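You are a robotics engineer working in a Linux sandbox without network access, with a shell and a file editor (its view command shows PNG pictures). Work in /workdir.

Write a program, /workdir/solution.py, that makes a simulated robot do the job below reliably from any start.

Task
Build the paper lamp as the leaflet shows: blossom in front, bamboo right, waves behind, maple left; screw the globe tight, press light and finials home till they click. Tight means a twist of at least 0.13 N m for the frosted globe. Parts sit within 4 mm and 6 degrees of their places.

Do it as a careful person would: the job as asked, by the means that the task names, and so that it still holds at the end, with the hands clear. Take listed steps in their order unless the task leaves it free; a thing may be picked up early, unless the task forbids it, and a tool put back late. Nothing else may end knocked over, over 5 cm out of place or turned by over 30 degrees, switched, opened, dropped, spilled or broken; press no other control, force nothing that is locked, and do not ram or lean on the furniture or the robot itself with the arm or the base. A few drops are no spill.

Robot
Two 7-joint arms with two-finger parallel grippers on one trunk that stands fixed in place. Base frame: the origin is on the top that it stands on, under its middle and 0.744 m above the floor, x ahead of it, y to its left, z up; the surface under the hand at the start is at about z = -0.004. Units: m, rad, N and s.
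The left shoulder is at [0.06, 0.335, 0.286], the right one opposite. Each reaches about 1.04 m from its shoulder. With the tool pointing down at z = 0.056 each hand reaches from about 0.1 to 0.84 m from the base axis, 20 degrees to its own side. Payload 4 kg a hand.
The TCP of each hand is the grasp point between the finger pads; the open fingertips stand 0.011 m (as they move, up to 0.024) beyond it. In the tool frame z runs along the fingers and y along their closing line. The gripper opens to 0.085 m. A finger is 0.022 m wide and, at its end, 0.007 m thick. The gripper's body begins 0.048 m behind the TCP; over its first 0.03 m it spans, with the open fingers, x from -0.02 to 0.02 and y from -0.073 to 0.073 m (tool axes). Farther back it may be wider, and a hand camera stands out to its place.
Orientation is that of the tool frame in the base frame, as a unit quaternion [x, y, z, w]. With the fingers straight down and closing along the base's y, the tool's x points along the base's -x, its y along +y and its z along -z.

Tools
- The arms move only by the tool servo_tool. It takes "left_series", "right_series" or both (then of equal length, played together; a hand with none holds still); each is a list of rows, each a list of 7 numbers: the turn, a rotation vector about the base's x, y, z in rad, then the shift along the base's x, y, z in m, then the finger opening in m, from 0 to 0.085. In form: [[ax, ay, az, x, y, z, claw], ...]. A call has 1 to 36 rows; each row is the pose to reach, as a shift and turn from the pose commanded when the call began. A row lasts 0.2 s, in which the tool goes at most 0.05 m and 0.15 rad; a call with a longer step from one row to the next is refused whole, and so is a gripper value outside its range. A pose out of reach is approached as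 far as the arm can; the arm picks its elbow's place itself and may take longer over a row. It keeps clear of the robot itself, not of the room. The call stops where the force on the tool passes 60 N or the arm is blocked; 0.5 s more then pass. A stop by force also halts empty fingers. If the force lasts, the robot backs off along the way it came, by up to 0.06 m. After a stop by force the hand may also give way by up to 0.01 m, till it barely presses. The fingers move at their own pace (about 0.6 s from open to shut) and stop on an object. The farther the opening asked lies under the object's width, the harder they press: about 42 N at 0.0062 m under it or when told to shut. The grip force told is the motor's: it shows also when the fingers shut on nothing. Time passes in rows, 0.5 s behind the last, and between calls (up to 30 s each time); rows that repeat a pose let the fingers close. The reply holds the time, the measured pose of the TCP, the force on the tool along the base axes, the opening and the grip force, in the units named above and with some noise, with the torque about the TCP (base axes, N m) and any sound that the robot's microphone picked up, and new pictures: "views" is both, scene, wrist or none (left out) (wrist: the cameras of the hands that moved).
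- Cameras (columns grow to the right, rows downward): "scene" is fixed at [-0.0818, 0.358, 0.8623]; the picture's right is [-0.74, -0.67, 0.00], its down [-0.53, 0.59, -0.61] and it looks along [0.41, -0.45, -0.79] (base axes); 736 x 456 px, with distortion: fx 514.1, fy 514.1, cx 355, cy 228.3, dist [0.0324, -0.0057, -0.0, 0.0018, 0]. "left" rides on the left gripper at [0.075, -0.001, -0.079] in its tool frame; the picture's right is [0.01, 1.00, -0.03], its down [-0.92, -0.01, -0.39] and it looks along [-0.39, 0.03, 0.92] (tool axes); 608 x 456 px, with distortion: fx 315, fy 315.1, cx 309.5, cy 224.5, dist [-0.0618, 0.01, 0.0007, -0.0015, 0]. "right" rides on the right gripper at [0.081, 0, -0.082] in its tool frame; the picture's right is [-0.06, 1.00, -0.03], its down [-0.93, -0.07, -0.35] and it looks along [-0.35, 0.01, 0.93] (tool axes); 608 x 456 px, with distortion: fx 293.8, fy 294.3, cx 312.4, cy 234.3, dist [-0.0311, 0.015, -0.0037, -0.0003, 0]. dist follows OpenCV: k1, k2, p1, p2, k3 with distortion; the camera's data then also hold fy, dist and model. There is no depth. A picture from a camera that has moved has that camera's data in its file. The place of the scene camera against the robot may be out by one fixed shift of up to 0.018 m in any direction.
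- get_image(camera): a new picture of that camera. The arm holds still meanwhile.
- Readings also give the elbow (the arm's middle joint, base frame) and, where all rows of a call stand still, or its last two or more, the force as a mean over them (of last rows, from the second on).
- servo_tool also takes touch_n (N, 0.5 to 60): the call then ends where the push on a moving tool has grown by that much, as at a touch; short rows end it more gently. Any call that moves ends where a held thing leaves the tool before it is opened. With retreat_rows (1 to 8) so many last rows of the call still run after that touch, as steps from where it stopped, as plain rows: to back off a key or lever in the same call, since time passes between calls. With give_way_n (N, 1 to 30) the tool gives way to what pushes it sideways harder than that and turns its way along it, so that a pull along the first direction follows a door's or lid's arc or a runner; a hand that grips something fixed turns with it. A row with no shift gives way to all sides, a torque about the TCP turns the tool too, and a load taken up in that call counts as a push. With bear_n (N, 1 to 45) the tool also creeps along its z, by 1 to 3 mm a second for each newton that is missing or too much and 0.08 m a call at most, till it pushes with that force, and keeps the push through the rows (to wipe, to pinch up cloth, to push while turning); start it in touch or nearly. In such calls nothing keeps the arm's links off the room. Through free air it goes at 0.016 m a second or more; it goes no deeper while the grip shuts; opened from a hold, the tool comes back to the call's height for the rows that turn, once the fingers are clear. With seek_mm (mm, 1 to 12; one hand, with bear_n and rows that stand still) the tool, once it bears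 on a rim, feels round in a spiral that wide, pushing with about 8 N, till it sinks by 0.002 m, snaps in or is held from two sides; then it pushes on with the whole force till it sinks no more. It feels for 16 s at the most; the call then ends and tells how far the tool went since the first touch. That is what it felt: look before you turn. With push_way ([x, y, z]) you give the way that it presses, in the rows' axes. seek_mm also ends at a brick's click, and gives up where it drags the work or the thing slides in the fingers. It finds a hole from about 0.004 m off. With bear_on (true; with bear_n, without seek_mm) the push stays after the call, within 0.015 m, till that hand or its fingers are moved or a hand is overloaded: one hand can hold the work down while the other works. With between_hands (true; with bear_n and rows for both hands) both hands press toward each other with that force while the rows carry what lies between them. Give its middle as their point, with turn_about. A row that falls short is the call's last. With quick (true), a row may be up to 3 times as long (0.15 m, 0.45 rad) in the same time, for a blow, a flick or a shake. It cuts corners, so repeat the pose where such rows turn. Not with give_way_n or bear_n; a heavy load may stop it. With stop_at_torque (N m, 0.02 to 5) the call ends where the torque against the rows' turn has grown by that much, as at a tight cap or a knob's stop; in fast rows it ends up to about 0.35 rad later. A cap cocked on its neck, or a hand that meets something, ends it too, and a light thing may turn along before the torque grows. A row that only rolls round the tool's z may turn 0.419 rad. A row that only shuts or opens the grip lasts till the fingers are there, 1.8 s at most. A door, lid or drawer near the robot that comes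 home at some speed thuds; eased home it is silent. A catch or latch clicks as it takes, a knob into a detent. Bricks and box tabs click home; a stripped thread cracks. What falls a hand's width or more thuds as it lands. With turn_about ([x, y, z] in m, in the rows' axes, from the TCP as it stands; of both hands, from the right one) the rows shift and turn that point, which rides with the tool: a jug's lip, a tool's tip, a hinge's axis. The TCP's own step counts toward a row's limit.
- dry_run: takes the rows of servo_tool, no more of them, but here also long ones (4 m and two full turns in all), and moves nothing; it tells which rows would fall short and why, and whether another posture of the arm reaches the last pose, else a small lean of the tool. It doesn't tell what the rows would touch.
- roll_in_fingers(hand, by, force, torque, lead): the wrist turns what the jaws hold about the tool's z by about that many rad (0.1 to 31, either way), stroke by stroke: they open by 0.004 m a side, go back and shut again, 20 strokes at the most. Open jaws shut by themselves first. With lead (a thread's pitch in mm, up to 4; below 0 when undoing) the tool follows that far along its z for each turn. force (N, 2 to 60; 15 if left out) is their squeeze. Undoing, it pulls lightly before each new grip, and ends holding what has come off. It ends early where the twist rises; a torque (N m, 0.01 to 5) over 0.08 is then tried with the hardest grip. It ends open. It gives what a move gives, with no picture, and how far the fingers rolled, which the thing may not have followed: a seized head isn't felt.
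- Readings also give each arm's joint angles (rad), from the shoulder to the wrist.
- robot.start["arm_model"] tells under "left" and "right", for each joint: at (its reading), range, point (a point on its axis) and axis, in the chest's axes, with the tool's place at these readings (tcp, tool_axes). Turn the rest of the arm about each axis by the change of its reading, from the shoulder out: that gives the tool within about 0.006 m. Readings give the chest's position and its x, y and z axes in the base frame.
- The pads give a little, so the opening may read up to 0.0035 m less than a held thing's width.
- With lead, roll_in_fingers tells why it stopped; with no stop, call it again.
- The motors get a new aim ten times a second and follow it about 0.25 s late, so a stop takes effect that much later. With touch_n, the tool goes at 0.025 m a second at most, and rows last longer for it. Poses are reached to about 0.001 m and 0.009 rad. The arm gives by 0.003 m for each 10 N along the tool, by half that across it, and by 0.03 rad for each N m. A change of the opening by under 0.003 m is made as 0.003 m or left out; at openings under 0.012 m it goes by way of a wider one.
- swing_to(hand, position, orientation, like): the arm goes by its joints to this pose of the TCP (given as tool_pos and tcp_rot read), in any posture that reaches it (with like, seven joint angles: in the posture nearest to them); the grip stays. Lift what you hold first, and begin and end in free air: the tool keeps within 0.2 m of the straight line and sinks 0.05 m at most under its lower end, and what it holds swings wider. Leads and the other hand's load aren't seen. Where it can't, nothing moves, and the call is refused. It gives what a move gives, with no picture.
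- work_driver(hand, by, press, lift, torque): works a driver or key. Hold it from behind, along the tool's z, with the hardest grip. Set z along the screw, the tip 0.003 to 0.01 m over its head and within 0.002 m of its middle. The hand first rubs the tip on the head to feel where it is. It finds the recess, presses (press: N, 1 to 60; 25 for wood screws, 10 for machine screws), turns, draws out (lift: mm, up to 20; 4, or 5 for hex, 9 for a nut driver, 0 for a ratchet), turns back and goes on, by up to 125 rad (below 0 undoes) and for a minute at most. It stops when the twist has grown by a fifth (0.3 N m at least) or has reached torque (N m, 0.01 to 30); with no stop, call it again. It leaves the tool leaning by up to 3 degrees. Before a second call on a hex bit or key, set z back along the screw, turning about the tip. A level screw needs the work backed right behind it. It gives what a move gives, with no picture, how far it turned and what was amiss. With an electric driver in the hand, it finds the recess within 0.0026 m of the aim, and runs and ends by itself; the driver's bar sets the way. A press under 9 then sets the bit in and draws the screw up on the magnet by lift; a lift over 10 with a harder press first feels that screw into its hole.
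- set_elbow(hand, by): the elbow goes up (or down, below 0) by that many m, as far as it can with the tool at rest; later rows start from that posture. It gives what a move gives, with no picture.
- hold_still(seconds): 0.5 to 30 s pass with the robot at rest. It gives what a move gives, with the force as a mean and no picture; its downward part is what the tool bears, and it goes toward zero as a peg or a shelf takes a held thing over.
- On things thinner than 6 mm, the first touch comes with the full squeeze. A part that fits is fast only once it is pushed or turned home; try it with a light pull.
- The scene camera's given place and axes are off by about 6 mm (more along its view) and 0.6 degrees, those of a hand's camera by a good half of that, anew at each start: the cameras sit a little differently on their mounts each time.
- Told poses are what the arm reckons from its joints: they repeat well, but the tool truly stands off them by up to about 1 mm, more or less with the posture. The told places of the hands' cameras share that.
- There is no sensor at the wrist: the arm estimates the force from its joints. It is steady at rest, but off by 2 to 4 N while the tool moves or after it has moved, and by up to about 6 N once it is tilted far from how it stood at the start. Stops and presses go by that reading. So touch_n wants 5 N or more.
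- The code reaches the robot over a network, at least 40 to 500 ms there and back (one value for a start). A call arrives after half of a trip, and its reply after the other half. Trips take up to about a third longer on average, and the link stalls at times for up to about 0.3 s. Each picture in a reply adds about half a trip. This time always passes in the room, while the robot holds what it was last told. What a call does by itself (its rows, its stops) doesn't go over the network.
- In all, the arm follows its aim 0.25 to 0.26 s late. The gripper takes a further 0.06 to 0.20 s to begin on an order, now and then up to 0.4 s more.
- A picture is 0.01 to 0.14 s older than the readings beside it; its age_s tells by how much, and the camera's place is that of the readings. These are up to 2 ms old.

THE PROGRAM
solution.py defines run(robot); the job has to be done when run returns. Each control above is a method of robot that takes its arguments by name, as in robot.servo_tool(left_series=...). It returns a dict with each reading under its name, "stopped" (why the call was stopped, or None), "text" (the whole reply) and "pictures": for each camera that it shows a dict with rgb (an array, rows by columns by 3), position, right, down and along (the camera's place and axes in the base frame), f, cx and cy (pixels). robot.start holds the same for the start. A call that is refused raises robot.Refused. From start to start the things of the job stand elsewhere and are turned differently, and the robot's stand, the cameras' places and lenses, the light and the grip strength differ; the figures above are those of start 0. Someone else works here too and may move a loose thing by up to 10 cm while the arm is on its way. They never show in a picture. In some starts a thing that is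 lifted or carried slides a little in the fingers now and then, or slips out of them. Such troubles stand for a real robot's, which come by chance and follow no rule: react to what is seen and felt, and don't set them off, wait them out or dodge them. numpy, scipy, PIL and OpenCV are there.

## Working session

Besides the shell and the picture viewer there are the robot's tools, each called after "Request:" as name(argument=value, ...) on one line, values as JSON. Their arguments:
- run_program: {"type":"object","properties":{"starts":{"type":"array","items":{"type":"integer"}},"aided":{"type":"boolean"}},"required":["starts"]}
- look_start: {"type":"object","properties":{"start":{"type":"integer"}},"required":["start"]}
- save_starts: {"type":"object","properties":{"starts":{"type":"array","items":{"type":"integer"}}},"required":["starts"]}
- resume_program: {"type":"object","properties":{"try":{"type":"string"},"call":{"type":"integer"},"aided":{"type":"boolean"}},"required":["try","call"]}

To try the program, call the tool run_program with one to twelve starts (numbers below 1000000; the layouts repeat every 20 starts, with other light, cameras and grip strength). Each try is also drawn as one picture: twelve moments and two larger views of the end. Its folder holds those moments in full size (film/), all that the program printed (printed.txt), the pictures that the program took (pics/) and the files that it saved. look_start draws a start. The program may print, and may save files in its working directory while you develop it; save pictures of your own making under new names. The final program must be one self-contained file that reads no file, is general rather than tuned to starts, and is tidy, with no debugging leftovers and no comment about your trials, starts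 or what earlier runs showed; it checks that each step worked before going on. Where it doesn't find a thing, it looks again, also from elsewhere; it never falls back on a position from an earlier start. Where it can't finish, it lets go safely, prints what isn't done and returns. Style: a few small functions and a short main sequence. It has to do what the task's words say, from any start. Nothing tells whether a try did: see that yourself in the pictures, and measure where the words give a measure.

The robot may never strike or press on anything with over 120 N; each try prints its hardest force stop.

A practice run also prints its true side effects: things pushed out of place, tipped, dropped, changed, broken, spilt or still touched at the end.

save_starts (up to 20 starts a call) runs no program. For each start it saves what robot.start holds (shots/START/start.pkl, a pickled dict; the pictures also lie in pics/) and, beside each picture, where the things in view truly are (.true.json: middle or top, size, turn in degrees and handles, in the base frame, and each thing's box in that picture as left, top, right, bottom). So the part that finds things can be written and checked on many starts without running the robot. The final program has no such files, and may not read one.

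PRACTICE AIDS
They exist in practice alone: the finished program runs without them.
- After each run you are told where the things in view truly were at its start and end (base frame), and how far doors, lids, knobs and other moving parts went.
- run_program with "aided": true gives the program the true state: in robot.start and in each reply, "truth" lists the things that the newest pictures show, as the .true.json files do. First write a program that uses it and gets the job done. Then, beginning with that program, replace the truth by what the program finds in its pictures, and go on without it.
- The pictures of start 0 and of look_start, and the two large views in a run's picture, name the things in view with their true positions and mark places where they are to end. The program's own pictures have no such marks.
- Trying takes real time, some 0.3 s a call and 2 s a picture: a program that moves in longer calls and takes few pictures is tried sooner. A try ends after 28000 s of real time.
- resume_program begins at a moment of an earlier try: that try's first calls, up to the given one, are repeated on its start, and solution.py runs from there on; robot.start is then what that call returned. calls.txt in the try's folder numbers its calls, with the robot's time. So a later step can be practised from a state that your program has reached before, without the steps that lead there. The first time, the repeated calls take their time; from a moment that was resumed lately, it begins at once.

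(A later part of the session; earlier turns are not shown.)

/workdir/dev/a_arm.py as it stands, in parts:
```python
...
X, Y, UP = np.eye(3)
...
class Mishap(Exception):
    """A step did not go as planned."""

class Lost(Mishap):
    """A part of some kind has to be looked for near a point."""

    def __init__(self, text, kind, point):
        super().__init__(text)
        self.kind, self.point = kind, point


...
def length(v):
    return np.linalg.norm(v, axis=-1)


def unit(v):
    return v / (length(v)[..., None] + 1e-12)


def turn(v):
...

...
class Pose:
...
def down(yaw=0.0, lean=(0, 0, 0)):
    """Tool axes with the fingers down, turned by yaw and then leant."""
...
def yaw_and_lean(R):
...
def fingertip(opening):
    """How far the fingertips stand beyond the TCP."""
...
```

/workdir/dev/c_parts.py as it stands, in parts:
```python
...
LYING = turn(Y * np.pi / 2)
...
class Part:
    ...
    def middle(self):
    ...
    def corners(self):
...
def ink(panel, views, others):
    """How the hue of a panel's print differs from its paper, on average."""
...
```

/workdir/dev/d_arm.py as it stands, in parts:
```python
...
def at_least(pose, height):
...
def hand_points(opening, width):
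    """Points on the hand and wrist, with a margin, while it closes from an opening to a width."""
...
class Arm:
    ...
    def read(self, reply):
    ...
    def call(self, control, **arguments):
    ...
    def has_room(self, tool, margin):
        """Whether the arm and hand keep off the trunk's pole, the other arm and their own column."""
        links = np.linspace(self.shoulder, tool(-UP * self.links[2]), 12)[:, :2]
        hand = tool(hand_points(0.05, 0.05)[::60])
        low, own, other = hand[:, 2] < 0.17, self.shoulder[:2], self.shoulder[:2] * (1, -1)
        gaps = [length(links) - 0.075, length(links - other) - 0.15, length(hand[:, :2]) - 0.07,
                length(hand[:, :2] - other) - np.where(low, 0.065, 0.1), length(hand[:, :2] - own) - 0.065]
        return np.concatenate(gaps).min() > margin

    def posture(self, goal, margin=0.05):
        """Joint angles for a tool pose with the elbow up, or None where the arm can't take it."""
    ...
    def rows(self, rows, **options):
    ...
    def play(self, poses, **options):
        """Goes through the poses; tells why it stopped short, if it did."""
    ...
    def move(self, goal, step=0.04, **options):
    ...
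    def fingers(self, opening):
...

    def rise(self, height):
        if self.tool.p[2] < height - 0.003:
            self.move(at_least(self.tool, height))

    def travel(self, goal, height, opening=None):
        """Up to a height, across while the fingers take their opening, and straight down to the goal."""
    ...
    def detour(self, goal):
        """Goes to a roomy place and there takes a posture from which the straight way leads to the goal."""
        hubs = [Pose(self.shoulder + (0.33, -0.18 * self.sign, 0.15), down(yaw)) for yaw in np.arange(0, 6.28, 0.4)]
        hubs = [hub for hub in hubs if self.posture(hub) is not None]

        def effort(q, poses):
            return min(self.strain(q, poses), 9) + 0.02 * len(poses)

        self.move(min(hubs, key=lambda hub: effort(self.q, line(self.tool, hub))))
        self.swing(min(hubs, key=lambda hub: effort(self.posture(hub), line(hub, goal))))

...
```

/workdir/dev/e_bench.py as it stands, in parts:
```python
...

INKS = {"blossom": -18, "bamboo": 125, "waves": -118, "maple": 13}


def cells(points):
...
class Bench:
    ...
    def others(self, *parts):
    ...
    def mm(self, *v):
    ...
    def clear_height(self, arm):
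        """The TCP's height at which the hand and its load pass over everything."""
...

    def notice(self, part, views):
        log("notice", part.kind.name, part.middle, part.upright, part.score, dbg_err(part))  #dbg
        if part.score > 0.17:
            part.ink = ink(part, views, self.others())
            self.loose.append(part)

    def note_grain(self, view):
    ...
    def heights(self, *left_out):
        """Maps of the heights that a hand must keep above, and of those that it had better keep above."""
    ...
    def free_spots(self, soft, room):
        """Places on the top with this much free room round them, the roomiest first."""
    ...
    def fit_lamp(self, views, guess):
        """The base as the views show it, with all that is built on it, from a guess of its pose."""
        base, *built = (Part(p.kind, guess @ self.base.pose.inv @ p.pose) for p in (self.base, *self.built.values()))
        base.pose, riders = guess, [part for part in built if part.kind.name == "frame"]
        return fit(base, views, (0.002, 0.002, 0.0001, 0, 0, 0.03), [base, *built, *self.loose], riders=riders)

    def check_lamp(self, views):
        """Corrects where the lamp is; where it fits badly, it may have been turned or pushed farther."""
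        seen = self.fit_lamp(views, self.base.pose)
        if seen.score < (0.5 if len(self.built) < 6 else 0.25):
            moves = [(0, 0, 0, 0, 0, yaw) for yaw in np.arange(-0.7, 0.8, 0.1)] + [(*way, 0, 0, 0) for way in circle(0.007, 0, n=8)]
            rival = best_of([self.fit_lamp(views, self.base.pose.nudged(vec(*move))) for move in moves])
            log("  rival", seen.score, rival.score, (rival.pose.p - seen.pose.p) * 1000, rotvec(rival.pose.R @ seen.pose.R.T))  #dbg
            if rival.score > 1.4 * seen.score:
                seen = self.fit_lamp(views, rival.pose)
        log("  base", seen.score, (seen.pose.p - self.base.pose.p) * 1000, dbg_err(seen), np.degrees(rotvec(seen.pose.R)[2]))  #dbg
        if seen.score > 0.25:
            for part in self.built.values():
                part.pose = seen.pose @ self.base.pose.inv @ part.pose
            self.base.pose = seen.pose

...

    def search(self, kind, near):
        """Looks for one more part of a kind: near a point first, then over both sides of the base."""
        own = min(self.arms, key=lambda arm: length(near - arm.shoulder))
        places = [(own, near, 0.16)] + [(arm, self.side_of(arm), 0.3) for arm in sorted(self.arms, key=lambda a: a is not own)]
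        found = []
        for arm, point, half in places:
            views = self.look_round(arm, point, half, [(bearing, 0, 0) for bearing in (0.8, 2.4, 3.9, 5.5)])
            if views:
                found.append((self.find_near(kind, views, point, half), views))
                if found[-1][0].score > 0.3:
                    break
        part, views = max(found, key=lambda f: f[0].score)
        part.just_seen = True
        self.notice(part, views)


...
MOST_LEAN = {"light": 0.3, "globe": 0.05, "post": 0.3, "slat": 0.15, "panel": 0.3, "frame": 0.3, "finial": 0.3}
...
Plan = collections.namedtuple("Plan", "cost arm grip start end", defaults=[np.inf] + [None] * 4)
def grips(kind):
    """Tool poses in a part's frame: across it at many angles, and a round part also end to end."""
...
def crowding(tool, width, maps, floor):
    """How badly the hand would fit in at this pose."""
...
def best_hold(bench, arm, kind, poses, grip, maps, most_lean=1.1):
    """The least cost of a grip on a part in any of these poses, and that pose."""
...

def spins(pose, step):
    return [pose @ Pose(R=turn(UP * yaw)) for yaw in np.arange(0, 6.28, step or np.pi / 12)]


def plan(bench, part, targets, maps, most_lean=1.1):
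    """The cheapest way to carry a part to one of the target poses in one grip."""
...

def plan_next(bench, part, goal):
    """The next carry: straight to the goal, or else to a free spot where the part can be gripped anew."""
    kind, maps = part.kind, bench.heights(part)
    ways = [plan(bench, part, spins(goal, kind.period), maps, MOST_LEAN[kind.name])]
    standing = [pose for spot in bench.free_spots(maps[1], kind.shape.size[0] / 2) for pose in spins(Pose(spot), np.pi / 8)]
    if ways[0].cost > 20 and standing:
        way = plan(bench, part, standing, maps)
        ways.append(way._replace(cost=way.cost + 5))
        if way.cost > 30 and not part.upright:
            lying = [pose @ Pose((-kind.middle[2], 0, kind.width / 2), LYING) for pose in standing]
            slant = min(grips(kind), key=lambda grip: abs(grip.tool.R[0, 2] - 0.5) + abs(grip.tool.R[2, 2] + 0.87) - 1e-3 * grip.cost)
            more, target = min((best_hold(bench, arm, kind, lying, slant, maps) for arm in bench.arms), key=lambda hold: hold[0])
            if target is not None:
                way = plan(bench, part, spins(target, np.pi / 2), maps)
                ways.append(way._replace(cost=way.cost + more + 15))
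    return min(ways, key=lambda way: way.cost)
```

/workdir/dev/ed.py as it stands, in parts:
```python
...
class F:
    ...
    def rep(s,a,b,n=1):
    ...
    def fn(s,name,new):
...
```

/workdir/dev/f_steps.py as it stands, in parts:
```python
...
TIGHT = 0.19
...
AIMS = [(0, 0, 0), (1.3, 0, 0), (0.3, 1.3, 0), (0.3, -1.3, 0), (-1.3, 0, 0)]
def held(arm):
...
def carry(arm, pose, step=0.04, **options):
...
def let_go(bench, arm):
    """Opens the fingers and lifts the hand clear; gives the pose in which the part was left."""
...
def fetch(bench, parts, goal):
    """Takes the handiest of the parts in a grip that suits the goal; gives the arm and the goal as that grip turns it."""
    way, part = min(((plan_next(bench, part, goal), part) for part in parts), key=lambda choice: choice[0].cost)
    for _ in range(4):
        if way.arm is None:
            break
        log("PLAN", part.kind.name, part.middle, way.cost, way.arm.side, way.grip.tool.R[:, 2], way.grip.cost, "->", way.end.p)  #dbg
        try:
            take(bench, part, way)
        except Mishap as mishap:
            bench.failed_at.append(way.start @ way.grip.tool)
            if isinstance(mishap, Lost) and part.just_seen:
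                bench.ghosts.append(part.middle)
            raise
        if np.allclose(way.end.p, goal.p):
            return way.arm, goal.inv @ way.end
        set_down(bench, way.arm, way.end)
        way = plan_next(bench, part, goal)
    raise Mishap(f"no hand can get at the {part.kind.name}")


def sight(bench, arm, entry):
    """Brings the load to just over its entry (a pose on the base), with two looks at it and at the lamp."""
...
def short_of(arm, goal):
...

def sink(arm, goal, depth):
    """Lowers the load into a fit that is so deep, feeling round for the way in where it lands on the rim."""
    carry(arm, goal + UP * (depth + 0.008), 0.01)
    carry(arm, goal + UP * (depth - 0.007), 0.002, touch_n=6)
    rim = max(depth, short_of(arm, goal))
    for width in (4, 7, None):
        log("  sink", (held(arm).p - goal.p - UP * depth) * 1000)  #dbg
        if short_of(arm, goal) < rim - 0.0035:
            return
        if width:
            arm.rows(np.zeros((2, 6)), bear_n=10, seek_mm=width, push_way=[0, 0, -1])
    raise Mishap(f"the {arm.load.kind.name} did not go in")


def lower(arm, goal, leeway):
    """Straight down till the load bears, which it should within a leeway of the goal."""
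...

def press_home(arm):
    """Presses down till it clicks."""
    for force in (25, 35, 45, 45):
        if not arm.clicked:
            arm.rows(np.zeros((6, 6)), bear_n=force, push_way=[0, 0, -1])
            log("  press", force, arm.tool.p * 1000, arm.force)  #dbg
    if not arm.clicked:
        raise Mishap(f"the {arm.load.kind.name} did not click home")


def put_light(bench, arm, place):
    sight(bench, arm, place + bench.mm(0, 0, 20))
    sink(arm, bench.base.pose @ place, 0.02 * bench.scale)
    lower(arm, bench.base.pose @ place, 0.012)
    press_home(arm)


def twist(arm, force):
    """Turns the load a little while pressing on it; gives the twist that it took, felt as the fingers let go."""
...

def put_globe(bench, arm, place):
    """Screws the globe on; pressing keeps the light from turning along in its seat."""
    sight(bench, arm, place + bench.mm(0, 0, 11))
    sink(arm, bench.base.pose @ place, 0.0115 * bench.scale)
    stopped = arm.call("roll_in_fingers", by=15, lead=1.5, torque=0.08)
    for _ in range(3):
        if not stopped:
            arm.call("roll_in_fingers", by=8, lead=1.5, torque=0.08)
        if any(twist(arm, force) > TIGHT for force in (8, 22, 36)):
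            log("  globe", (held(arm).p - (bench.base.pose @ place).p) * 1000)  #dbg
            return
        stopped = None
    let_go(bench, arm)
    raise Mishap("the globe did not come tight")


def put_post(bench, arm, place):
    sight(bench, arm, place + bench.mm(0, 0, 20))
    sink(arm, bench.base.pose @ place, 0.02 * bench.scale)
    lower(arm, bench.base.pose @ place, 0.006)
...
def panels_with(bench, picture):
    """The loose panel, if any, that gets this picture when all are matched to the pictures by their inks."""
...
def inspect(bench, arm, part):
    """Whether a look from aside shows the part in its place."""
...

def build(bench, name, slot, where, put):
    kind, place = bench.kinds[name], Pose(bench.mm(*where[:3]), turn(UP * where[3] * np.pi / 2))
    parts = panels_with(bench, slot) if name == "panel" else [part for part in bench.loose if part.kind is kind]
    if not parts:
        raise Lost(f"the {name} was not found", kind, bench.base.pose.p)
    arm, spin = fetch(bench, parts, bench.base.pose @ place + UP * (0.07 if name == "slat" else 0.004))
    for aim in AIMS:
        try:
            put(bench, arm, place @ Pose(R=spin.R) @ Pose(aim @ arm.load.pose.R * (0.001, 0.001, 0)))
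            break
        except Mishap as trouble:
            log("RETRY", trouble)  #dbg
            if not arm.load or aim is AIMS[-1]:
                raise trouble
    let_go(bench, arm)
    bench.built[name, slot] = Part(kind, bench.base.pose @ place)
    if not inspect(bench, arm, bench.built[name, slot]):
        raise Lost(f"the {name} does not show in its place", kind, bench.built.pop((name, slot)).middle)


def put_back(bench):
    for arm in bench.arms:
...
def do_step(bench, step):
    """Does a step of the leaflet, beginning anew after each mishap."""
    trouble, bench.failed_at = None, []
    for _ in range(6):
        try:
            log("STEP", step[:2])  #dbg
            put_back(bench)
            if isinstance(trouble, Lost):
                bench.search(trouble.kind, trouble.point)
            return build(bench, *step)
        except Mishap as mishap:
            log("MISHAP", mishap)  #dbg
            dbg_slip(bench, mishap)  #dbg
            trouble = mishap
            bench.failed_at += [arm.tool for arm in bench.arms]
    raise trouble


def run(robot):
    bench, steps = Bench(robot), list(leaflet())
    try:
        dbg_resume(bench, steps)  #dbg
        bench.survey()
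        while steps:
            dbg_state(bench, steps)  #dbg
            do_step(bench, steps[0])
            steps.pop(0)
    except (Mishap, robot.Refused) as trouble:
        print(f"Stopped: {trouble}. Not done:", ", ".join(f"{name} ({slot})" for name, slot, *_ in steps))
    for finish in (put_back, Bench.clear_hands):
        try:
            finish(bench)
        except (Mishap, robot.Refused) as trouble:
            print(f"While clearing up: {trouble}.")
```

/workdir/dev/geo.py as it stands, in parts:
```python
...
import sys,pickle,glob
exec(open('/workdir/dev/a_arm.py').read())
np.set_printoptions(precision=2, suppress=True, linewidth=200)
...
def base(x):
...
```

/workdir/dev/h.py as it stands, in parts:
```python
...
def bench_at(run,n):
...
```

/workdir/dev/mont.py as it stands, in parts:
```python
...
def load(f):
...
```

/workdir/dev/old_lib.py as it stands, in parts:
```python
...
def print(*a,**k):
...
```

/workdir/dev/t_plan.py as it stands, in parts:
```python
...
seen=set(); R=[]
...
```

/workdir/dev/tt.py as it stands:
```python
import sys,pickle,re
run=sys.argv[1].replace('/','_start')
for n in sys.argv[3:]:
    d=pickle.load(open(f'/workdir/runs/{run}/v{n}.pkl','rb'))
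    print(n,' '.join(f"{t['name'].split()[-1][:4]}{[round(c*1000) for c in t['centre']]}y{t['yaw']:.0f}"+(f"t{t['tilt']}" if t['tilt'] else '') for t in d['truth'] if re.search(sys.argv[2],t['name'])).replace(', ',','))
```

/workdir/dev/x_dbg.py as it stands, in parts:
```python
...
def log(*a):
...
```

View /workdir/v/m.jpg

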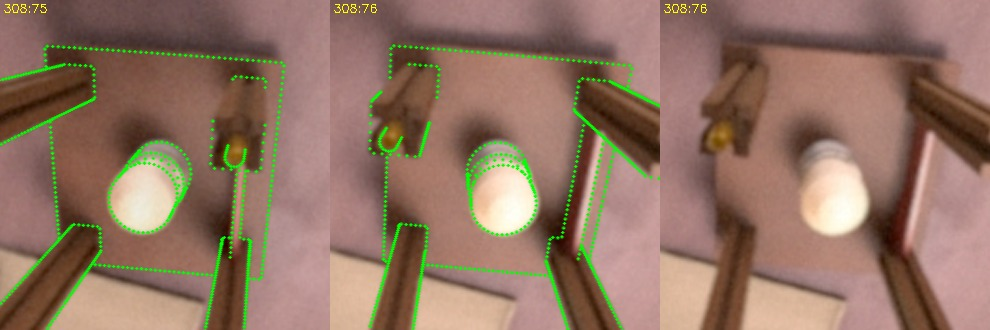

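```bash
cd /workdir/dev; ./lg 022/305 '#(119|12[0-9]|13[0-9]) ' | grep -v swing | cut -c1-170 | sed -n 2,30p; python3 tt.py 022/305 panel 111 112 116 119 120 124; python3 sv.py 4 280 022/305:111:0.2 :112:0.2:0.54,-0.35,0.03! :115:0.2:0.54,-0.35,0.03! :118:0.2:0.54,-0.35,0.03 :119:0.2 :120:0.3:0.54,-0.35,0.03! :121:0.3:0.54,-0.35,0.03! :124:0.3:0.54,-0.35,0.03!
```

```text
1001 #120   base .448 [-.006 -.035 .006] err[-.339 .139 .613] 1.481
1003 #121   base .501 [-.044 -.002 .013] err[-.383 .137 .626] 1.457
1003 #121   load panel [1.0 .0 .5] err[1.6 .4 .3]
1011 #121   board None [.2 .1 -20.3]
1015 #121   board .102 [1.0 .5 -99.3]
1017 #121    > r [.346 -.146 .165] F [-.5 -2.3 .8] TOUCH
1017 #121   lower [1.0 .5 .4]
1023 #123   base .533 [-.509 .610 -.019] err[-.9 .7 .6] 1.634
1023 #123 BUILT panel [.464 .328 .321 .322] [.092 .049 .129] err[.527 -.003 -.339] cpu 62.444
1023 #123 STATE 7 call 461
1023 #123 STEP ('panel', 'waves')
1023 #123 PLAN panel [.421 -.254 .052] 1.929 right [.0 .0 -1.0] .000 -> [.394 -.095 .061]
1033 #125 refit panel .585 [2.2 1.0 .2] .590 [1.9 .9 .3] True err[1.0 .3 .6]
1036 #126 refit panel .625 [2.1 .9 .0] .631 [1.8 .8 .0] True err[.8 .2 .5]
1045 #126    > r [.422 -.253 .260] F [-1.5 -1.1 -1.9] STOP the held thing left the tool
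1045 #126 MISHAP the panel slipped out of the fingers
1045 #127 END [('panel', [.357, -.27, .013], 90)]
1045 #127 STEP ('panel', 'waves')
1108 #139 notice panel [.137 -.547 .052] True .223 err[-219.6 -277.1 38.9] tilt90
1108 #139 PLAN panel [.137 -.547 .052] 23.338 right [-.1 .0 -1.0] .000 -> [.394 -.095 .061]
111 pane[294,-98,108]y-88 pane[536,-350,52]y105 pane[421,-253,52]y105t1 pane[503,-231,52]y105t1
112 pane[294,-98,108]y-88 pane[538,-350,52]y105t3 pane[421,-253,52]y105t1 pane[503,-231,52]y105t1
116 pane[294,-98,108]y-88 pane[538,-350,52]y105t3 pane[421,-253,52]y105t1 pane[503,-231,52]y105t1
119 pane[294,-98,108]y-88 pane[538,-350,52]y105t3 pane[421,-253,52]y105t1 pane[503,-231,52]y105t1
120 pane[294,-98,108]y-88 pane[380,-146,291]y-179 pane[422,-253,52]y105 pane[503,-231,52]y105t1
124 pane[295,-98,108]y-89 pane[345,-146,108]y-179 pane[422,-253,52]y105 pane[503,-231,52]y105t1
```

View /workdir/v/m.jpg

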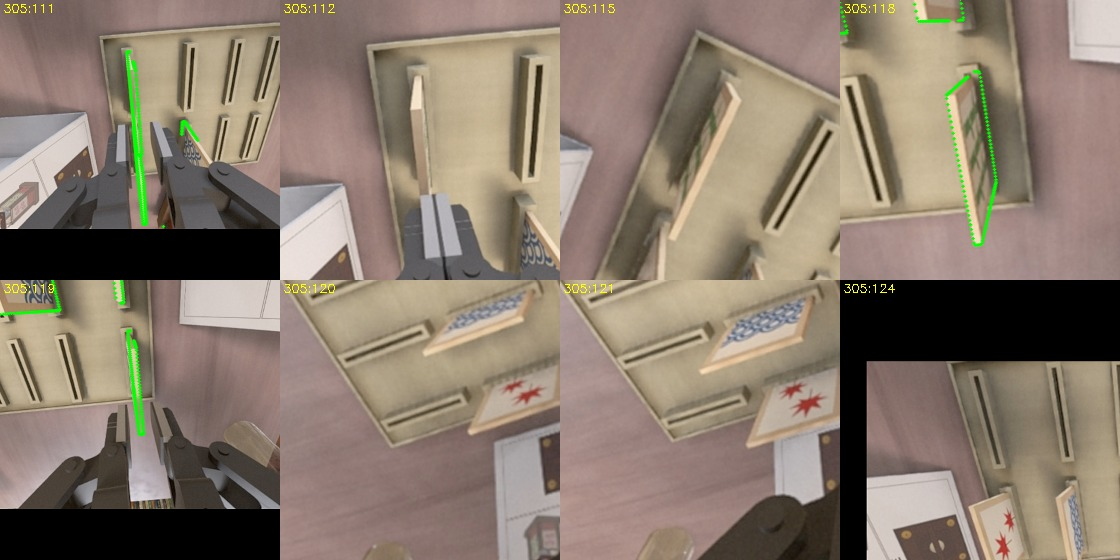

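```bash
cd /workdir/runs && grep -B1 -A1 "slipped" 0*/log.txt | cut -c1-200 | sed 's/stopped in row.*hand)://' | grep -v "^--" | head -40; grep -c "PLAN" 0*/log.txt | awk -F: '{s+=$2} END {print s}'; grep -h "BUILT" 02[12]*/log.txt | sed 's/\[/ /' | awk '{print $4,$5}' | sort -k1,1 -k2,2n | awk '{c[$1]++; if(c[$1]<=5) s[$1]=s[$1]" "$2} END {for(k in c) print k,c[k],s[k]}'; echo; for f in 02[12]*/log.txt; do awk '/STEP/{c++} c>=1 && /notice/' $f | cut -c1-110 | sed "s/^/${f:9:3} /"; done
```

```text
012_start0/log.txt-202 #27    > r [0.282 -0.054 0.100] F [0.0 0.7 -0.3] fingers rolled: 3.316|strokes: 2|stopped: the grip shut on nothing
012_start0/log.txt:202 #27 MISHAP the globe slipped out of the fingers
012_start0/log.txt-202 #27 STEP ('globe', 0)
012_start104/log.txt-242 #31    > r [0.227 -0.060 0.111] F [0.4 0.8 0.5] fingers rolled: 2.967|strokes: 2|stopped: the grip shut on nothing
012_start104/log.txt:242 #31 MISHAP the globe slipped out of the fingers
012_start104/log.txt-242 #31 STEP ('globe', 0)
012_start104/log.txt-343 #44    > r [0.224 -0.059 0.110] F [-0.2 1.2 1.4] fingers rolled: 2.967|strokes: 2|stopped: the grip shut on nothing
012_start104/log.txt:343 #44 MISHAP the globe slipped out of the fingers
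017_start0/log.txt-579 #75    > r [0.353 -0.283 0.215] F [0.9 1.7 -0.7]  the held thing left the tool; the commanded pose is now the measured one
017_start0/log.txt:579 #75 MISHAP the slat slipped out of the fingers
017_start0/log.txt-579 #76 END [(' slat', [0.35, -0.261, 0.023], 7)]
022_start305/log.txt-942 #111    > r [0.537 -0.350 0.134] F [-1.3 -0.6 0.1]  the held thing left the tool; the commanded pose is now the measured one
022_start305/log.txt:942 #111 MISHAP the panel slipped out of the fingers
022_start305/log.txt-942 #112 END []
022_start305/log.txt-1045 #126    > r [0.422 -0.253 0.260] F [-1.5 -1.1 -1.9]  the held thing left the tool; the commanded pose is now the measured one
022_start305/log.txt:1045 #126 MISHAP the panel slipped out of the fingers
022_start305/log.txt-1045 #127 END [('panel', [0.357, -0.27, 0.013], 90)]
022_start319/log.txt-729 #80    > r [0.341 -0.318 0.066] F [-0.100 -0.100 -0.300]  the held thing left the tool; the commanded pose is now the measured one
022_start319/log.txt:729 #80 MISHAP the slat slipped out of the fingers
022_start319/log.txt-729 #81 END []
725
light 23  0.498 0.499 0.505 0.522 0.525
slat 76  0.100 0.110 0.114 0.162 0.172
finial 54  0.046 0.235 0.237 0.248 0.256
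panel 70  0.317 0.353 0.358 0.368 0.376
frame 16  0.195 0.259 0.266 0.268 0.320
globe 21  0.453 0.491 0.502 0.507 0.520
post 76  0.189 0.267 0.289 0.302 0.303

211 197 #28 notice light [0.534 -0.185 0.014] False 0.275 err[233.1 -297.0 -16.1]
211 301 #43 notice light [0.433 0.312 0.020] False 0.196 err[131.7 200.2 -9.8]
211 407 #58 notice light [0.323 0.150 0.020] False 0.199 err[22.2 38.0 -10.0]
211 515 #78 notice globe [0.440 0.314 0.019] False 0.510 err[170.9 210.3 0.7] tilt92
211 566 #85 notice globe [0.440 0.318 0.019] False 0.371 err[171.1 213.6 0.7] tilt92
211 626 #95 notice globe [0.324 0.146 0.018] False 0.344 err[54.9 42.3 0.5] tilt92
211 664 #102 notice globe [0.390 0.308 0.019] False 0.331 err[121.1 204.3 1.1] tilt92
212 1399 #146 notice finial [0.264 0.136 0.009] True 0.655 -
214 126 #23 notice light [0.191 0.322 0.026] True 0.401 err[-1.0 0.1 -0.9]
216 159 #23 notice light [0.248 0.140 0.022] False 0.465 err[-0.561 -0.078 0.194] tilt90
300 146 #23 notice light [0.227 0.178 0.030] True 0.478 err[-0.447 -0.407 -0.095]
302 242 #31 notice light [0.377 -0.086 0.021] True 0.422 err[-0.2 -0.1 -1.5]
302 852 #85 notice slat [0.269 -0.273 0.016] True 0.449 err[-0.261 -0.444 -0.048]
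302 2088 #222 notice finial [0.570 0.423 0.012] False 0.027 -
302 2177 #234 notice finial [0.570 0.422 0.012] False 0.033 -
302 2251 #246 notice finial [0.570 0.421 0.012] False 0.045 -
302 2336 #258 notice finial [0.569 0.423 0.012] False 0.027 -
305 296 #38 notice globe [0.208 -0.229 0.021] True 0.564 err[0.383 -0.154 -0.420]
305 967 #116 notice panel [0.541 -0.349 0.052] True 0.473 err[2.5 0.8 -0.0] tilt3
305 1108 #139 notice panel [0.137 -0.547 0.052] True 0.223 err[-219.6 -277.1 38.9] tilt90
308 784 #88 notice slat [0.233 -0.421 0.013] True 0.110 err[4.8 -1.1 -0.4]
308 1041 #129 notice slat [0.265 -0.260 0.013] True 0.081 err[-15.0 -52.5 -21.9]
308 1116 #141 notice slat [0.264 -0.261 0.013] True 0.081 err[-15.9 -53.2 -22.0]
308 1201 #153 notice slat [0.270 -0.271 0.013] True 0.074 err[-10.0 -63.3 -21.9]
308 1276 #165 notice slat [0.251 -0.242 0.013] True 0.099 err[-29.2 -34.3 -21.9]
308 1351 #177 notice slat [0.266 -0.263 0.013] True 0.078 err[-14.4 -54.7 -21.9]
310 338 #35 notice light [0.183 0.246 0.024] False 0.450 err[-0.435 0.084 -0.500] tilt90
319 750 #85 notice slat [0.342 -0.318 0.014] True 0.678 err[-0.309 -0.403 0.257]
```

```bash
cd /workdir/runs && grep -h -B1 "REFUSED" 02[12]*/log.txt | grep swing | sed 's/\([[ -]\)0\./\1./g' | awk '{k=$4$5$6$7; if(!(k in s)) print; s[k]=1}' | cut -c1-110 | head -40; grep -h swing 02[12]*/log.txt | wc -l; python3 - <<'E'
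import glob,re,numpy as np
ok=[]
for f in glob.glob('02[12]*/log.txt'):
    L=open(f).read().split('\n')
    for a,b in zip(L,L[1:]):
        if ' swing ' in a and 'REFUSED' not in b:
            q=[np.array(list(map(float,x.split()))) for x in re.findall(r'\[([^\]]*)\]',a)]; ok.append(abs(q[0][0]-q[1][0]))
print(np.sort(ok)[-15:])
E
cd ../dev; ./lg 022/305 '#(139|14[0-9]) ' | cut -c1-170 | sed -n 2,16p
```

```text
195 #27 swing [.6 -.0 1.3 1.5 .0 1.7 2.4] [1.1 .7 .0 .9 -.0 1.5 1.6]
272 #34 swing [1.0 .2 .3 1.8 .1 .7 2.7] [1.0 .2 .0 2.2 1.6 .8 -2.3]
263 #30 swing [1.2 .5 .1 1.6 .9 1.5 -2.2] [.8 .1 .0 1.9 .3 .7 2.5]
174 #23 swing [.5 .2 -.4 1.8 .6 1.1 1.6] [1.1 .3 .0 2.1 1.2 1.2 -2.2]
799 #87 swing [-1.6 .1 -.7 2.1 -.4 1.7 2.6] [1.0 .7 .0 1.1 .5 2.0 -2.5]
802 #87 swing [-1.8 -.5 -1.5 1.3 -.5 1.9 2.2] [.5 .1 .0 1.3 -.0 1.7 -2.0]
808 #87 swing [-2.3 -.5 -3.1 1.3 .3 1.8 3.1] [-.9 .0 .0 2.1 -.4 1.7 2.7]
216 #30 swing [.6 .0 -.1 2.0 -.6 1.2 -1.3] [.9 .1 .0 2.3 -1.9 .6 2.3]
659 #69 swing [-1.2 -.0 .1 2.1 -.3 1.7 -.4] [.8 .7 .0 1.1 .3 1.9 .4]
746 #80 swing [-1.1 .1 .1 1.9 -.3 1.7 -.5] [.8 .8 .0 1.0 .3 1.9 .4]
523
[2.2 2.2 2.2 2.2 2.3 2.3 2.3 2.3 2.3 2.4 2.6 2.6 2.6 2.7 3.1]
1108 #139 PLAN panel [.137 -.547 .052] 23.338 right [-.1 .0 -1.0] .000 -> [.394 -.095 .061]
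1112 #139 swing [1.2 .2 .9 1.5 -.1 1.6 -2.2] [-.8 .0 .0 1.5 .0 1.7 2.5]
1132 #141 refit panel .166 [2.1 1.0 .1] .115 [-42.8 -31.1 -.1] True err[-217.5 -276.2 39.0] tilt90
1134 #141 swing [-.3 -.1 1.0 2.0 .1 1.3 2.8] [-1.3 -.1 .0 2.0 -.0 1.3 2.8]
1140 #141    > r [.137 -.560 .176] F [-1.6 -1.4 .7] stops so far: 1, the hardest at 77 N|STOP the force on the tool passed its limit at 77 N (the readings are from after 
1140 #141 MISHAP the right hand did not get where it should
1140 #141 STEP ('panel', 'waves')
1140 #141 PLAN panel [.137 -.547 .052] 29.563 right [.1 .0 -1.0] .000 -> [.394 -.095 .061]
1141 #141    > r [.137 -.560 .236] F [-.500 -.400 -.600] stops so far: 1, the hardest at 77 N
1147 #141    > r [.185 -.569 .235] F [.000 -.500 -.200] stops so far: 1, the hardest at 77 N
1149 #142    > r [.087 -.560 .235] F [.200 .000 .400] stops so far: 1, the hardest at 77 N
1149 #143 refit panel .128 [-2.6 -2.5 -.1] .075 [4.3 81.3 -.1] True err[-222.2 -279.7 38.9] tilt90
1152 #143    > r [.137 -.561 .177] F [-1.5 .3 -1.3] stops so far: 2, the hardest at 79 N|STOP the force on the tool passed its limit at 79 N (the readings are from after 
1152 #143 MISHAP the right hand did not get where it should
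1152 #143 STEP ('panel', 'waves')
```

```bash
cd /workdir/dev
./lg 022/302 | awk '/STEP .*finial/{c++} c>=1' | grep -E "STEP|sink|load|RETRY|MISH|went|press|base|PLAN" | cut -c1-135 | head -60
```

```text
1331 #156 STEP ('finial', 0)
1331 #156 PLAN finial [.250 .107 .011] 8.294 left [.0 .0 -1.0] .000 -> [.313 -.142 .162]
1354 #160   base .233 [.2 -1.1 .0] err[-.7 -1.1 .8] 7.274
1356 #161   base .258 [.1 -.8 .0] err[-.8 -.8 .8] 7.168
1356 #161   load finial [-1.0 .0 .5] -
1360 #161   sink [.6 -1.8 -.6]
1378 #161    > l [.315 -.146 .194] F [-1.3 .0 5.8] went: [.001, -.0008, .0]
1378 #161   sink [1.9 -3.3 -1.0]
1394 #161    > l [.315 -.141 .194] F [-2.6 .8 5.2] went: [.0002, .0056, .0]
1394 #161   sink [2.3 2.1 -1.0]
1394 #161 RETRY the finial did not go in
1397 #162   base .237 [.629 .277 .004] err[-.1 -.5 .8] 6.779
1400 #163   base .260 [.528 .629 .011] err[-.2 -.2 .9] 6.725
1400 #163   load finial [-1.0 .0 .5] -
1403 #163   sink [.0 -.5 -7.0]
1410 #165   base .299 [-.250 .417 .059] err[-.5 .3 .9] 6.712
1410 #165 STEP ('finial', 1)
1410 #165 PLAN finial [.208 .167 .011] 9.101 right [.0 .0 -1.0] .000 -> [.302 -.048 .162]
1455 #169   base .321 [.119 .592 .015] err[-.4 .9 .9] 7.038
1456 #170   base .322 [.132 -.192 .012] err[-.2 .7 .9] 6.858
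1456 #170   load finial [-.500 .000 -.500] -
1460 #170   sink [-.1 .5 -7.1]
1467 #172   base .313 [-.250 -.573 .040] err[-.5 .1 1.0] 7.032
1467 #172 STEP ('finial', 2)
1467 #172 PLAN finial [.198 .024 .012] 9.436 left [.0 .0 -1.0] .000 -> [.219 -.154 .162]
1519 #176   base .245 [-.1 -.7 -.0] err[-.6 -.6 1.0] 7.014
1522 #177   base .208 [-.201 -.627 -.004] err[-.7 -.5 1.0] 7.045
1522 #177   load finial [-1.5 .0 2.0] -
1528 #177   sink [.0 -1.2 -2.2]
1538 #177    > l [.221 -.158 .187] F [-1.5 1.7 -.7] went: [.0006, -.0033, -.0091]|heard: snap|STOP it sank and bears again, or is held 
1538 #177   sink [.7 -4.8 -11.3]
1544 #179   base .230 [-.339 .155 -.002] err[-.8 .2 1.0] 7.358
1544 #179 STEP ('finial', 3)
1544 #179 PLAN finial [.158 .214 .007] 67.206 left [-.8 .0 -.6] 2.200 -> [.418 -.100 .002]
1577 #183   load finial [-2.2 .0 2.9] -
1586 #183 PLAN finial [.418 -.100 .005] 2.072 right [.0 .0 -1.0] .000 -> [.207 -.060 .162]
1612 #187   base .369 [-.247 .616 .029] err[-.7 .7 1.0] 7.081
1613 #188   base .357 [.385 -.403 .059] err[-.4 .3 1.1] 7.339
1613 #188   load finial [-.5 .0 -1.5] -
1617 #188   sink [.6 .1 -.7]
1634 #188    > r [.208 -.060 .195] F [-2.6 .3 7.6] went: [-.0004, -.0005, .0]
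1634 #188   sink [1.0 .4 -.8]
1651 #188    > r [.214 -.060 .195] F [-1.8 .6 7.0] went: [.0057, .0002, .0]
1651 #188   sink [6.3 .4 -.8]
1651 #188 RETRY the finial did not go in
1654 #189   base .366 [.4 .7 .0] err[.0 1.0 1.1] 6.949
1655 #190   base .361 [-.059 -.485 .021] err[-.1 .5 1.1] 7.150
1655 #190   load finial [-2.0 .0 .0] -
1659 #190   sink [.8 .3 -.8]
1676 #190    > r [.207 -.056 .195] F [-2.1 -1.4 7.3] went: [-.0003, -.0008, .0]
1676 #190   sink [-.1 .4 -.9]
1693 #190    > r [.213 -.057 .195] F [-2.0 1.8 7.8] went: [.0059, -.0003, .0]
1693 #190   sink [5.8 .1 -.8]
1693 #190 RETRY the finial did not go in
1695 #191   base .363 [-1.0 .3 .0] err[-1.0 .8 1.1] 7.170
1697 #192   base .342 [.8 -.3 .0] err[-.3 .6 1.2] 7.458
1697 #192   load finial [-2.0 .0 -2.0] -
1700 #192   sink [.3 1.4 1.1]
1718 #192    > r [.206 -.056 .195] F [-1.9 .1 8.3] went: [-.0005, -.0015, .0]
1718 #192   sink [-.6 -.4 .9]
```

```bash
cd /workdir/dev && cat ed.py && python3 - <<'E'
from ed import F
with F('a_arm.py') as f:
    f.rep('''class Lost(Mishap):''','''class Stuck(Exception):
    """The job can't be finished."""


class Lost(Mishap):''')
with F('d_arm.py') as f:
    f.rep('''        low, own, other = hand[:, 2] < 0.17, self.shoulder[:2], self.shoulder[:2] * (1, -1)
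''','''        own, other = self.shoulder[:2], self.shoulder[:2] * (1, -1)
        girth = np.interp(hand[:, 2], (0.02, 0.05, 0.16, 0.18), (0.04, 0.065, 0.065, 0.1))
''')
    f.rep("np.where(low, 0.065, 0.1)","girth")
    f.rep('''        hubs = [Pose(self.shoulder + (0.33, -0.18 * self.sign, 0.15), down(yaw)) for yaw in np.arange(0, 6.28, 0.4)]
''','''        places = [self.shoulder + (0.33, y * self.sign, 0.15) for y in (-0.18, 0.1)]
        hubs = [Pose(place, down(yaw)) for place in places for yaw in np.arange(0, 6.28, 0.4)]
''')
    f.rep('''    def rise(self, height):''','''    def press(self, force):
        """Presses down; it aims a little toward the shoulder, since the arm gives the other way."""
        way = unit(0.3 * unit((self.shoulder - self.tool.p) * (1, 1, 0)) - UP)
        self.rows(np.zeros((6, 6)), bear_n=force, push_way=way.tolist())
        log("  press", force, self.tool.p * 1000, self.force, self.clicked)  #dbg

    def rise(self, height):''')
with F('e_bench.py') as f:
    f.rep('''[part for part in built if part.kind.name == "frame"]''','''[part for part in built if part.kind.name in ("post", "panel", "frame", "finial")]''')
    f.rep('''(0.5 if len(self.built) < 6 else 0.25)''','''(0.45 if len(self.built) < 4 else 0.12)''')
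    f.rep('''if rival.score > 1.4 * seen.score:''','''if rival.score > max(1.4 * seen.score, 0.25):''')
    f.rep('''        if seen.score > 0.25:
''','''        if seen.score > 0.12:
''')
    f.rep('''    def notice(self, part, views):
''','''    def notice(self, part, views, least=0.17):
''')
    f.rep('''        if part.score > 0.17:
            part.ink = ink(part, views, self.others())
            self.loose.append(part)
''','''        if part.score > least:
            part.ink = ink(part, views, self.others())
            self.loose.append(part)
        return part.score > least
''')
    f.rep('''    def search(self, kind, near):
        """Looks for one more part of a kind: near a point first, then over both sides of the base."""''','''    def search(self, kind, near, least=0.17):
        """Whether one more part of a kind is found: near a point first, then over both sides of the base."""''')
    f.rep('''        part.just_seen = True
        self.notice(part, views)''','''        part.just_seen = part.score > SURE
        return self.notice(part, views, least)''')
    f.rep("found[-1][0].score > 0.3:","found[-1][0].score > SURE:")
    f.rep('''"maple": 13}
''','''"maple": 13}
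SURE = 0.3
''')
    f.fn('plan_next','''def plan_turn(bench, part, spots, maps):
    """The cheapest way to lay a lying part on one of the spots so that a hand can then stand it up."""
    kind, best = part.kind, Plan()
    slant = min(grips(kind), key=lambda grip: length(grip.tool.R[:, 2] - (0.5, 0, -0.87)) - 1e-3 * grip.cost)
    for spot, arm in itertools.product(spots, bench.arms):
        lying = [pose @ Pose((-kind.middle[2], 0, kind.width / 2), LYING) for pose in spins(Pose(spot), np.pi / 8)]
        more, target = best_hold(bench, arm, kind, lying, slant, maps)
        if more + 25 < best.cost:
            way = plan(bench, part, spins(target, np.pi / 2), maps)
            best = cheapest([best, way._replace(cost=way.cost + more + 15)])
    return best


def plan_next(bench, part, goal):
    """The next carry: straight to the goal, or else to a free spot where the part can be gripped anew."""
    kind, maps = part.kind, bench.heights(part)
    ways = [plan(bench, part, spins(goal, kind.period), maps, MOST_LEAN[kind.name])]
    spots = bench.free_spots(maps[1], kind.shape.size[0] / 2)
    if ways[0].cost > 20 and spots:
        way = plan(bench, part, [pose for spot in spots for pose in spins(Pose(spot), np.pi / 8)], maps)
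        ways.append(way._replace(cost=way.cost + 5))
        if way.cost > 30 and not part.upright:
            ways.append(plan_turn(bench, part, spots, maps))
    return cheapest(ways)
''')
    f.rep('''def spins(pose, step):''','''def cheapest(ways):
    return min(ways, key=lambda way: way.cost)


def spins(pose, step):''')
with F('f_steps.py') as f:
    f.fn('sink','''def sink(arm, goal, depth):
    """Lowers the load into a fit that is so deep; where it lands on the rim, it is lifted and tried along a spiral."""
    rim = depth
    carry(arm, goal + UP * (rim + 0.008), 0.01)
    for i in range(16):
        aim = goal + turn(UP * 2.4 * i) @ X * 0.00075 * np.sqrt(i + (i > 0))
        if i:
            arm.play([arm.tool + UP * 0.003] + [(aim + UP * (rim + 0.004)) @ arm.load.pose.inv] * 2)
        carry(arm, aim + UP * (rim - 0.007), 0.002, touch_n=6)
        rim = max(rim, short_of(arm, goal))
        log("  sink", i, (aim.p - goal.p)[:2] * 1000, (held(arm).p - goal.p - UP * depth) * 1000)  #dbg
        if short_of(arm, goal) < rim - 0.0035:
            return
    raise Mishap(f"the {arm.load.kind.name} did not go in")
''')
    f.fn('press_home','''def press_home(bench, arm):
    """Presses the load down till it clicks: in the grip, and where that takes more, with the shut fingers on its top."""
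    if not arm.clicked:
        arm.press(25)
    top = held(arm)(2 * arm.load.kind.middle)
    let_go(bench, arm)
    for force in (36, 45, 45):
        if not arm.clicked:
            over = Pose(top + UP * (fingertip(0) + 0.012), down(yaw_and_lean(arm.tool.R)[0]))
            arm.fingers(0)
            bench.travel(arm, over)
            arm.move(over + UP * -0.02, 0.003, touch_n=8)
            arm.press(force)
            arm.rise(bench.clear_height(arm))
    if not arm.clicked:
        raise Stuck("a part did not click home")
''')
    f.rep('''    lower(arm, bench.base.pose @ place, 0.012)
    press_home(arm)
''','''    lower(arm, bench.base.pose @ place, 0.012)
''')
    f.fn('put_globe','''def put_globe(bench, arm, place):
    sight(bench, arm, place + bench.mm(0, 0, 11))
    sink(arm, bench.base.pose @ place, 0.0115 * bench.scale)


def screw_on(bench, arm):
    """Screws the globe tight; pressing keeps the light from turning along in its seat."""
    stopped = arm.call("roll_in_fingers", by=15, lead=1.5, torque=0.08)
    for _ in range(4):
        if not stopped:
            arm.call("roll_in_fingers", by=8, lead=1.5, torque=0.08)
        stopped, tight = None, any(twist(arm, force) > TIGHT for force in (8, 22, 36))
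        if tight:
            break
    log("  globe", (held(arm).p - bench.base.pose(bench.mm(0, 0, 56))) * 1000)  #dbg
    let_go(bench, arm)
    if not tight:
        raise Stuck("the globe did not come tight")
''')
    f.rep('''    press_home(arm)
    log("  finial", (held(arm).p - goal.p) * 1000)  #dbg
''','')
    f.fn('build','''def build(bench, name, slot, where, put):
    kind, place = bench.kinds[name], Pose(bench.mm(*where[:3]), turn(UP * where[3] * np.pi / 2))
    parts = panels_with(bench, slot) if name == "panel" else [part for part in bench.loose if part.kind is kind]
    if not parts:
        raise Lost(f"the {name} was not found", kind, bench.base.pose.p)
    arm, spin = fetch(bench, parts, bench.base.pose @ place + UP * (0.07 if name == "slat" else 0.004))
    aims = AIMS if put is put_board else AIMS[:2]
    for aim in aims:
        try:
            put(bench, arm, place @ Pose(R=spin.R) @ Pose(aim @ arm.load.pose.R * (0.001, 0.001, 0)))
            break
        except Mishap as trouble:
            log("RETRY", trouble)  #dbg
            if not arm.load or aim is aims[-1]:
                raise trouble
    {"light": press_home, "finial": press_home, "globe": screw_on}.get(name, let_go)(bench, arm)
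    part = bench.built[name, slot] = Part(kind, bench.base.pose @ place)
    if not inspect(bench, arm, part) and bench.search(kind, part.middle, SURE):
        del bench.built[name, slot]
        raise Mishap(f"the {name} did not stay in its place")
''')
    f.rep('''            if isinstance(mishap, Lost) and part.just_seen:
''','''            if isinstance(mishap, Lost):
''')
    f.rep('''            return build(bench, *step)
''','''            if step[:2] not in bench.built:
                build(bench, *step)
            return
''')
    f.rep('''    except (Mishap, robot.Refused) as trouble:
        print(f"Stopped''','''    except (Mishap, Stuck, robot.Refused) as trouble:
        print(f"Stopped''')
E
(OPENBLAS_NUM_THREADS=1 python3 t_plan.py 0 2 > /tmp/p0 2>&1 &  OPENBLAS_NUM_THREADS=1 python3 t_plan.py 1 2 > /tmp/p1 2>&1; wait); cat /tmp/p0 /tmp/p1
```

```text
import re
class F:
    def __init__(s,f): s.f='/workdir/dev/'+f; s.t=open(s.f).read()
    def __enter__(s): return s
    def __exit__(s,e,*a):
        if not e: open(s.f,'w').write(s.t.rstrip('\n')+'\n')
    def rep(s,a,b,n=1):
        assert s.t.count(a)>=1 and (n==0 or s.t.count(a)==n),(s.t.count(a),a)
        s.t=s.t.replace(a,b)
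    def fn(s,name,new):
        m=re.search(r'^( *)def '+name+r'\(.*\n(?:\1 +.*\n|\n)*',s.t+'\n',re.M); assert m,name
        tail=re.search(r'\n*\Z',m.group(0)).group(0)
        s.t=s.t[:m.start()]+(new.strip('\n')+tail if new else '')+s.t[m.end():]
300 sl:r22:49>r0:2 fi:r0:9 fi:r0:10 fi:r0:9 fi:l0:9 4s
302 li:l0:75>r30:13>r0:2 gl:l38:20>r0:2 sl:r30:22>r0:2 sl:r23:10>r0:2 fi:l0:8 fi:l0:9 fi:r0:9 fi:l38:67>r0:2 13s
304 gl:l30:19>r0:2 sl:l15:12>r0:2 sl:r37:18>r0:2 fi:r0:9 fi:l8:10 fi:r0:9 fi:r7:11 4s
206 li:l30:26>l0:2 gl:r0:29>r60:14>l0:2 sl:r23:15>l0:2 sl:r0:13>l0:2 fi:l0:9 fi:l0:9 fi:l8:10 fi:r38:51>l0:2 9s
308 gl:Er30:75>r37:13>r0:2 sl:r22:9>r0:2 sl:r15:44>r0:2 fi:r0:9 fi:r0:9 fi:l0:9 fi:l0:9 6s
310 li:r0:35>r30:15>r0:2 fi:l0:9 fi:l0:8 fi:r0:9 fi:r0:10 5s
212 sl:r22:47>r0:2 fi:r0:10 fi:r0:10 fi:l0:8 fi:r15:12 5s
214 gl:l45:20>l0:2 sl:r30:22>r7:3 sl:r15:43>r0:2 fi:l7:9 fi:r8:10 fi:l30:20>r0:2 fi:l0:10 7s
216 li:Er0:32>r30:14>r0:2 fi:l0:8 fi:l0:9 fi:l0:9 fi:r0:10 6s
218 li:l30:19>r0:2 gl:r30:20>r0:2 sl:r15:69>r0:2 fi:l0:9 fi:l0:9 fi:l0:9 fi:r0:9 5s
301 gl:r0:32>l30:13>r0:2 sl:r38:28>l0:6 sl:r22:46>l0:2 fi:r0:9 fi:r0:10 fi:l0:10 fi:r15:14 7s
303 li:l0:39>r30:19>r0:2 gl:l38:19>r0:2 sl:l15:10>r0:2 fi:r0:9 fi:l7:11 fi:l8:10 fi:l0:8 6s
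305 gl:l7:38>l30:16>l0:2 fi:l8:10 fi:r0:10 fi:r0:10 fi:r0:8 6s
307 li:Er0:33>r30:13>r0:2 sl:r22:59>r0:2 sl:r30:23>r0:2 fi:r0:9 fi:l0:9 fi:r15:12 fi:l0:8 7s
309 gl:r30:21>r0:2 sl:r38:31>r0:2 sl:r37:24>r0:2 sl:r23:43>r0:2 sl:l15:88>r0:2 fi:l0:8 fi:l0:9 fi:l0:9 fi:l7:10 5s
211 gl:l0:30>r30:16>l0:3 sl:r23:12>r7:3 sl:r15:46>r7:3 fi:r38:22>r0:2 fi:r0:9 fi:l0:9 fi:l15:12 8s
213 li:l30:22>l0:2 gl:r45:21>l0:2 sl:r15:65>l0:2 fi:l0:8 fi:l7:10 fi:l0:8 fi:l30:20>l0:2 7s
215 li:l38:20>r0:2 gl:l0:36>r30:17>r0:2 sl:r22:44>r0:5 fi:r0:10 fi:r0:10 fi:l0:9 fi:l0:9 6s
217 li:l30:20>r0:2 gl:El15:34>r30:14>r0:2 sl:r15:67>r0:2 sl:r30:22>r0:2 fi:r0:10 fi:l0:9 fi:l0:10 fi:l7:12 9s
319 li:l37:46>l0:2 gl:Er15:35>l30:13>r0:2 sl:r15:10>l0:2 sl:r15:47>l0:2 fi:r0:10 fi:r0:10 fi:l0:8 fi:XXX[0.08 0.28 0.  ] 10s
```

```bash
cd /workdir/dev && python3 - <<'E'
from ed import F
with F('f_steps.py') as f:
    f.rep('''            if isinstance(mishap, Lost):
                bench.ghosts''','''            if isinstance(mishap, Lost) and (part.just_seen or part.score < SURE):
                bench.ghosts''')
E
cat > t_tmp.py <<'E'
from h import *
B,v=bench_at('022_start319',169); p=B.loose[0]; print(p.kind.name,p.middle,B.base.pose.p)
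arm=B.arms[1]; maps=B.heights(p); res=[]
for grip in grips(p.kind):
    for pose in spins(p.pose,0):
        tool=pose@grip.tool; lean=np.arccos(-tool.R[2,2])
        if lean>1.1 or abs(tool.R[2,1])>.3: continue
        links = np.linspace(arm.shoulder, tool(-UP * arm.links[2]), 12)[:, :2]
        hand = tool(hand_points(0.05, 0.05)[::60]); other=arm.shoulder[:2]*(1,-1)
        girth = np.interp(hand[:, 2], (0.02, 0.05, 0.16, 0.18), (0.04, 0.065, 0.065, 0.1))
        g=(length(hand[:, :2] - other) - girth).min()
        hi=at_least(tool,B.clear_height(arm)); hand = hi(hand_points(0.05, 0.05)[::60])
        res.append((g,length(links-other).min()-.15,length(hand[:, :2] - other).min()-.1,lean,crowding(tool,grip.width,maps,p.corners[:,2].min()+.0003),arm.posture(tool,.08) is not None))
print(np.array(sorted(res)[::-1][:60:6]).round(3)*[1000,1000,1000,1,1,1])
E
python3 t_tmp.py; grep -n "column\|0.335\|shoulder" b_vis.py
```

```text
finial [0.08 0.28 0.  ] [ 0.29 -0.03 -0.01]
[[ 34.   203.   -26.     1.05 200.94   1.  ]
 [ 30.   199.   -30.     1.05 835.35   1.  ]
 [ 28.   200.   -32.     1.05 774.95   0.  ]
 [ 26.   177.   -34.     0.92 384.68   1.  ]
 [ 25.   148.   -35.     0.79 167.84   1.  ]
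 [ 23.   146.   -37.     0.79 235.14   1.  ]
 [ 22.   178.   -35.     0.92 132.62   1.  ]
 [ 21.   193.   -39.     1.05 810.93   1.  ]
 [ 20.   141.   -40.     0.79 237.68   1.  ]
 [ 19.   174.   -41.     0.92 386.05   0.  ]]
```

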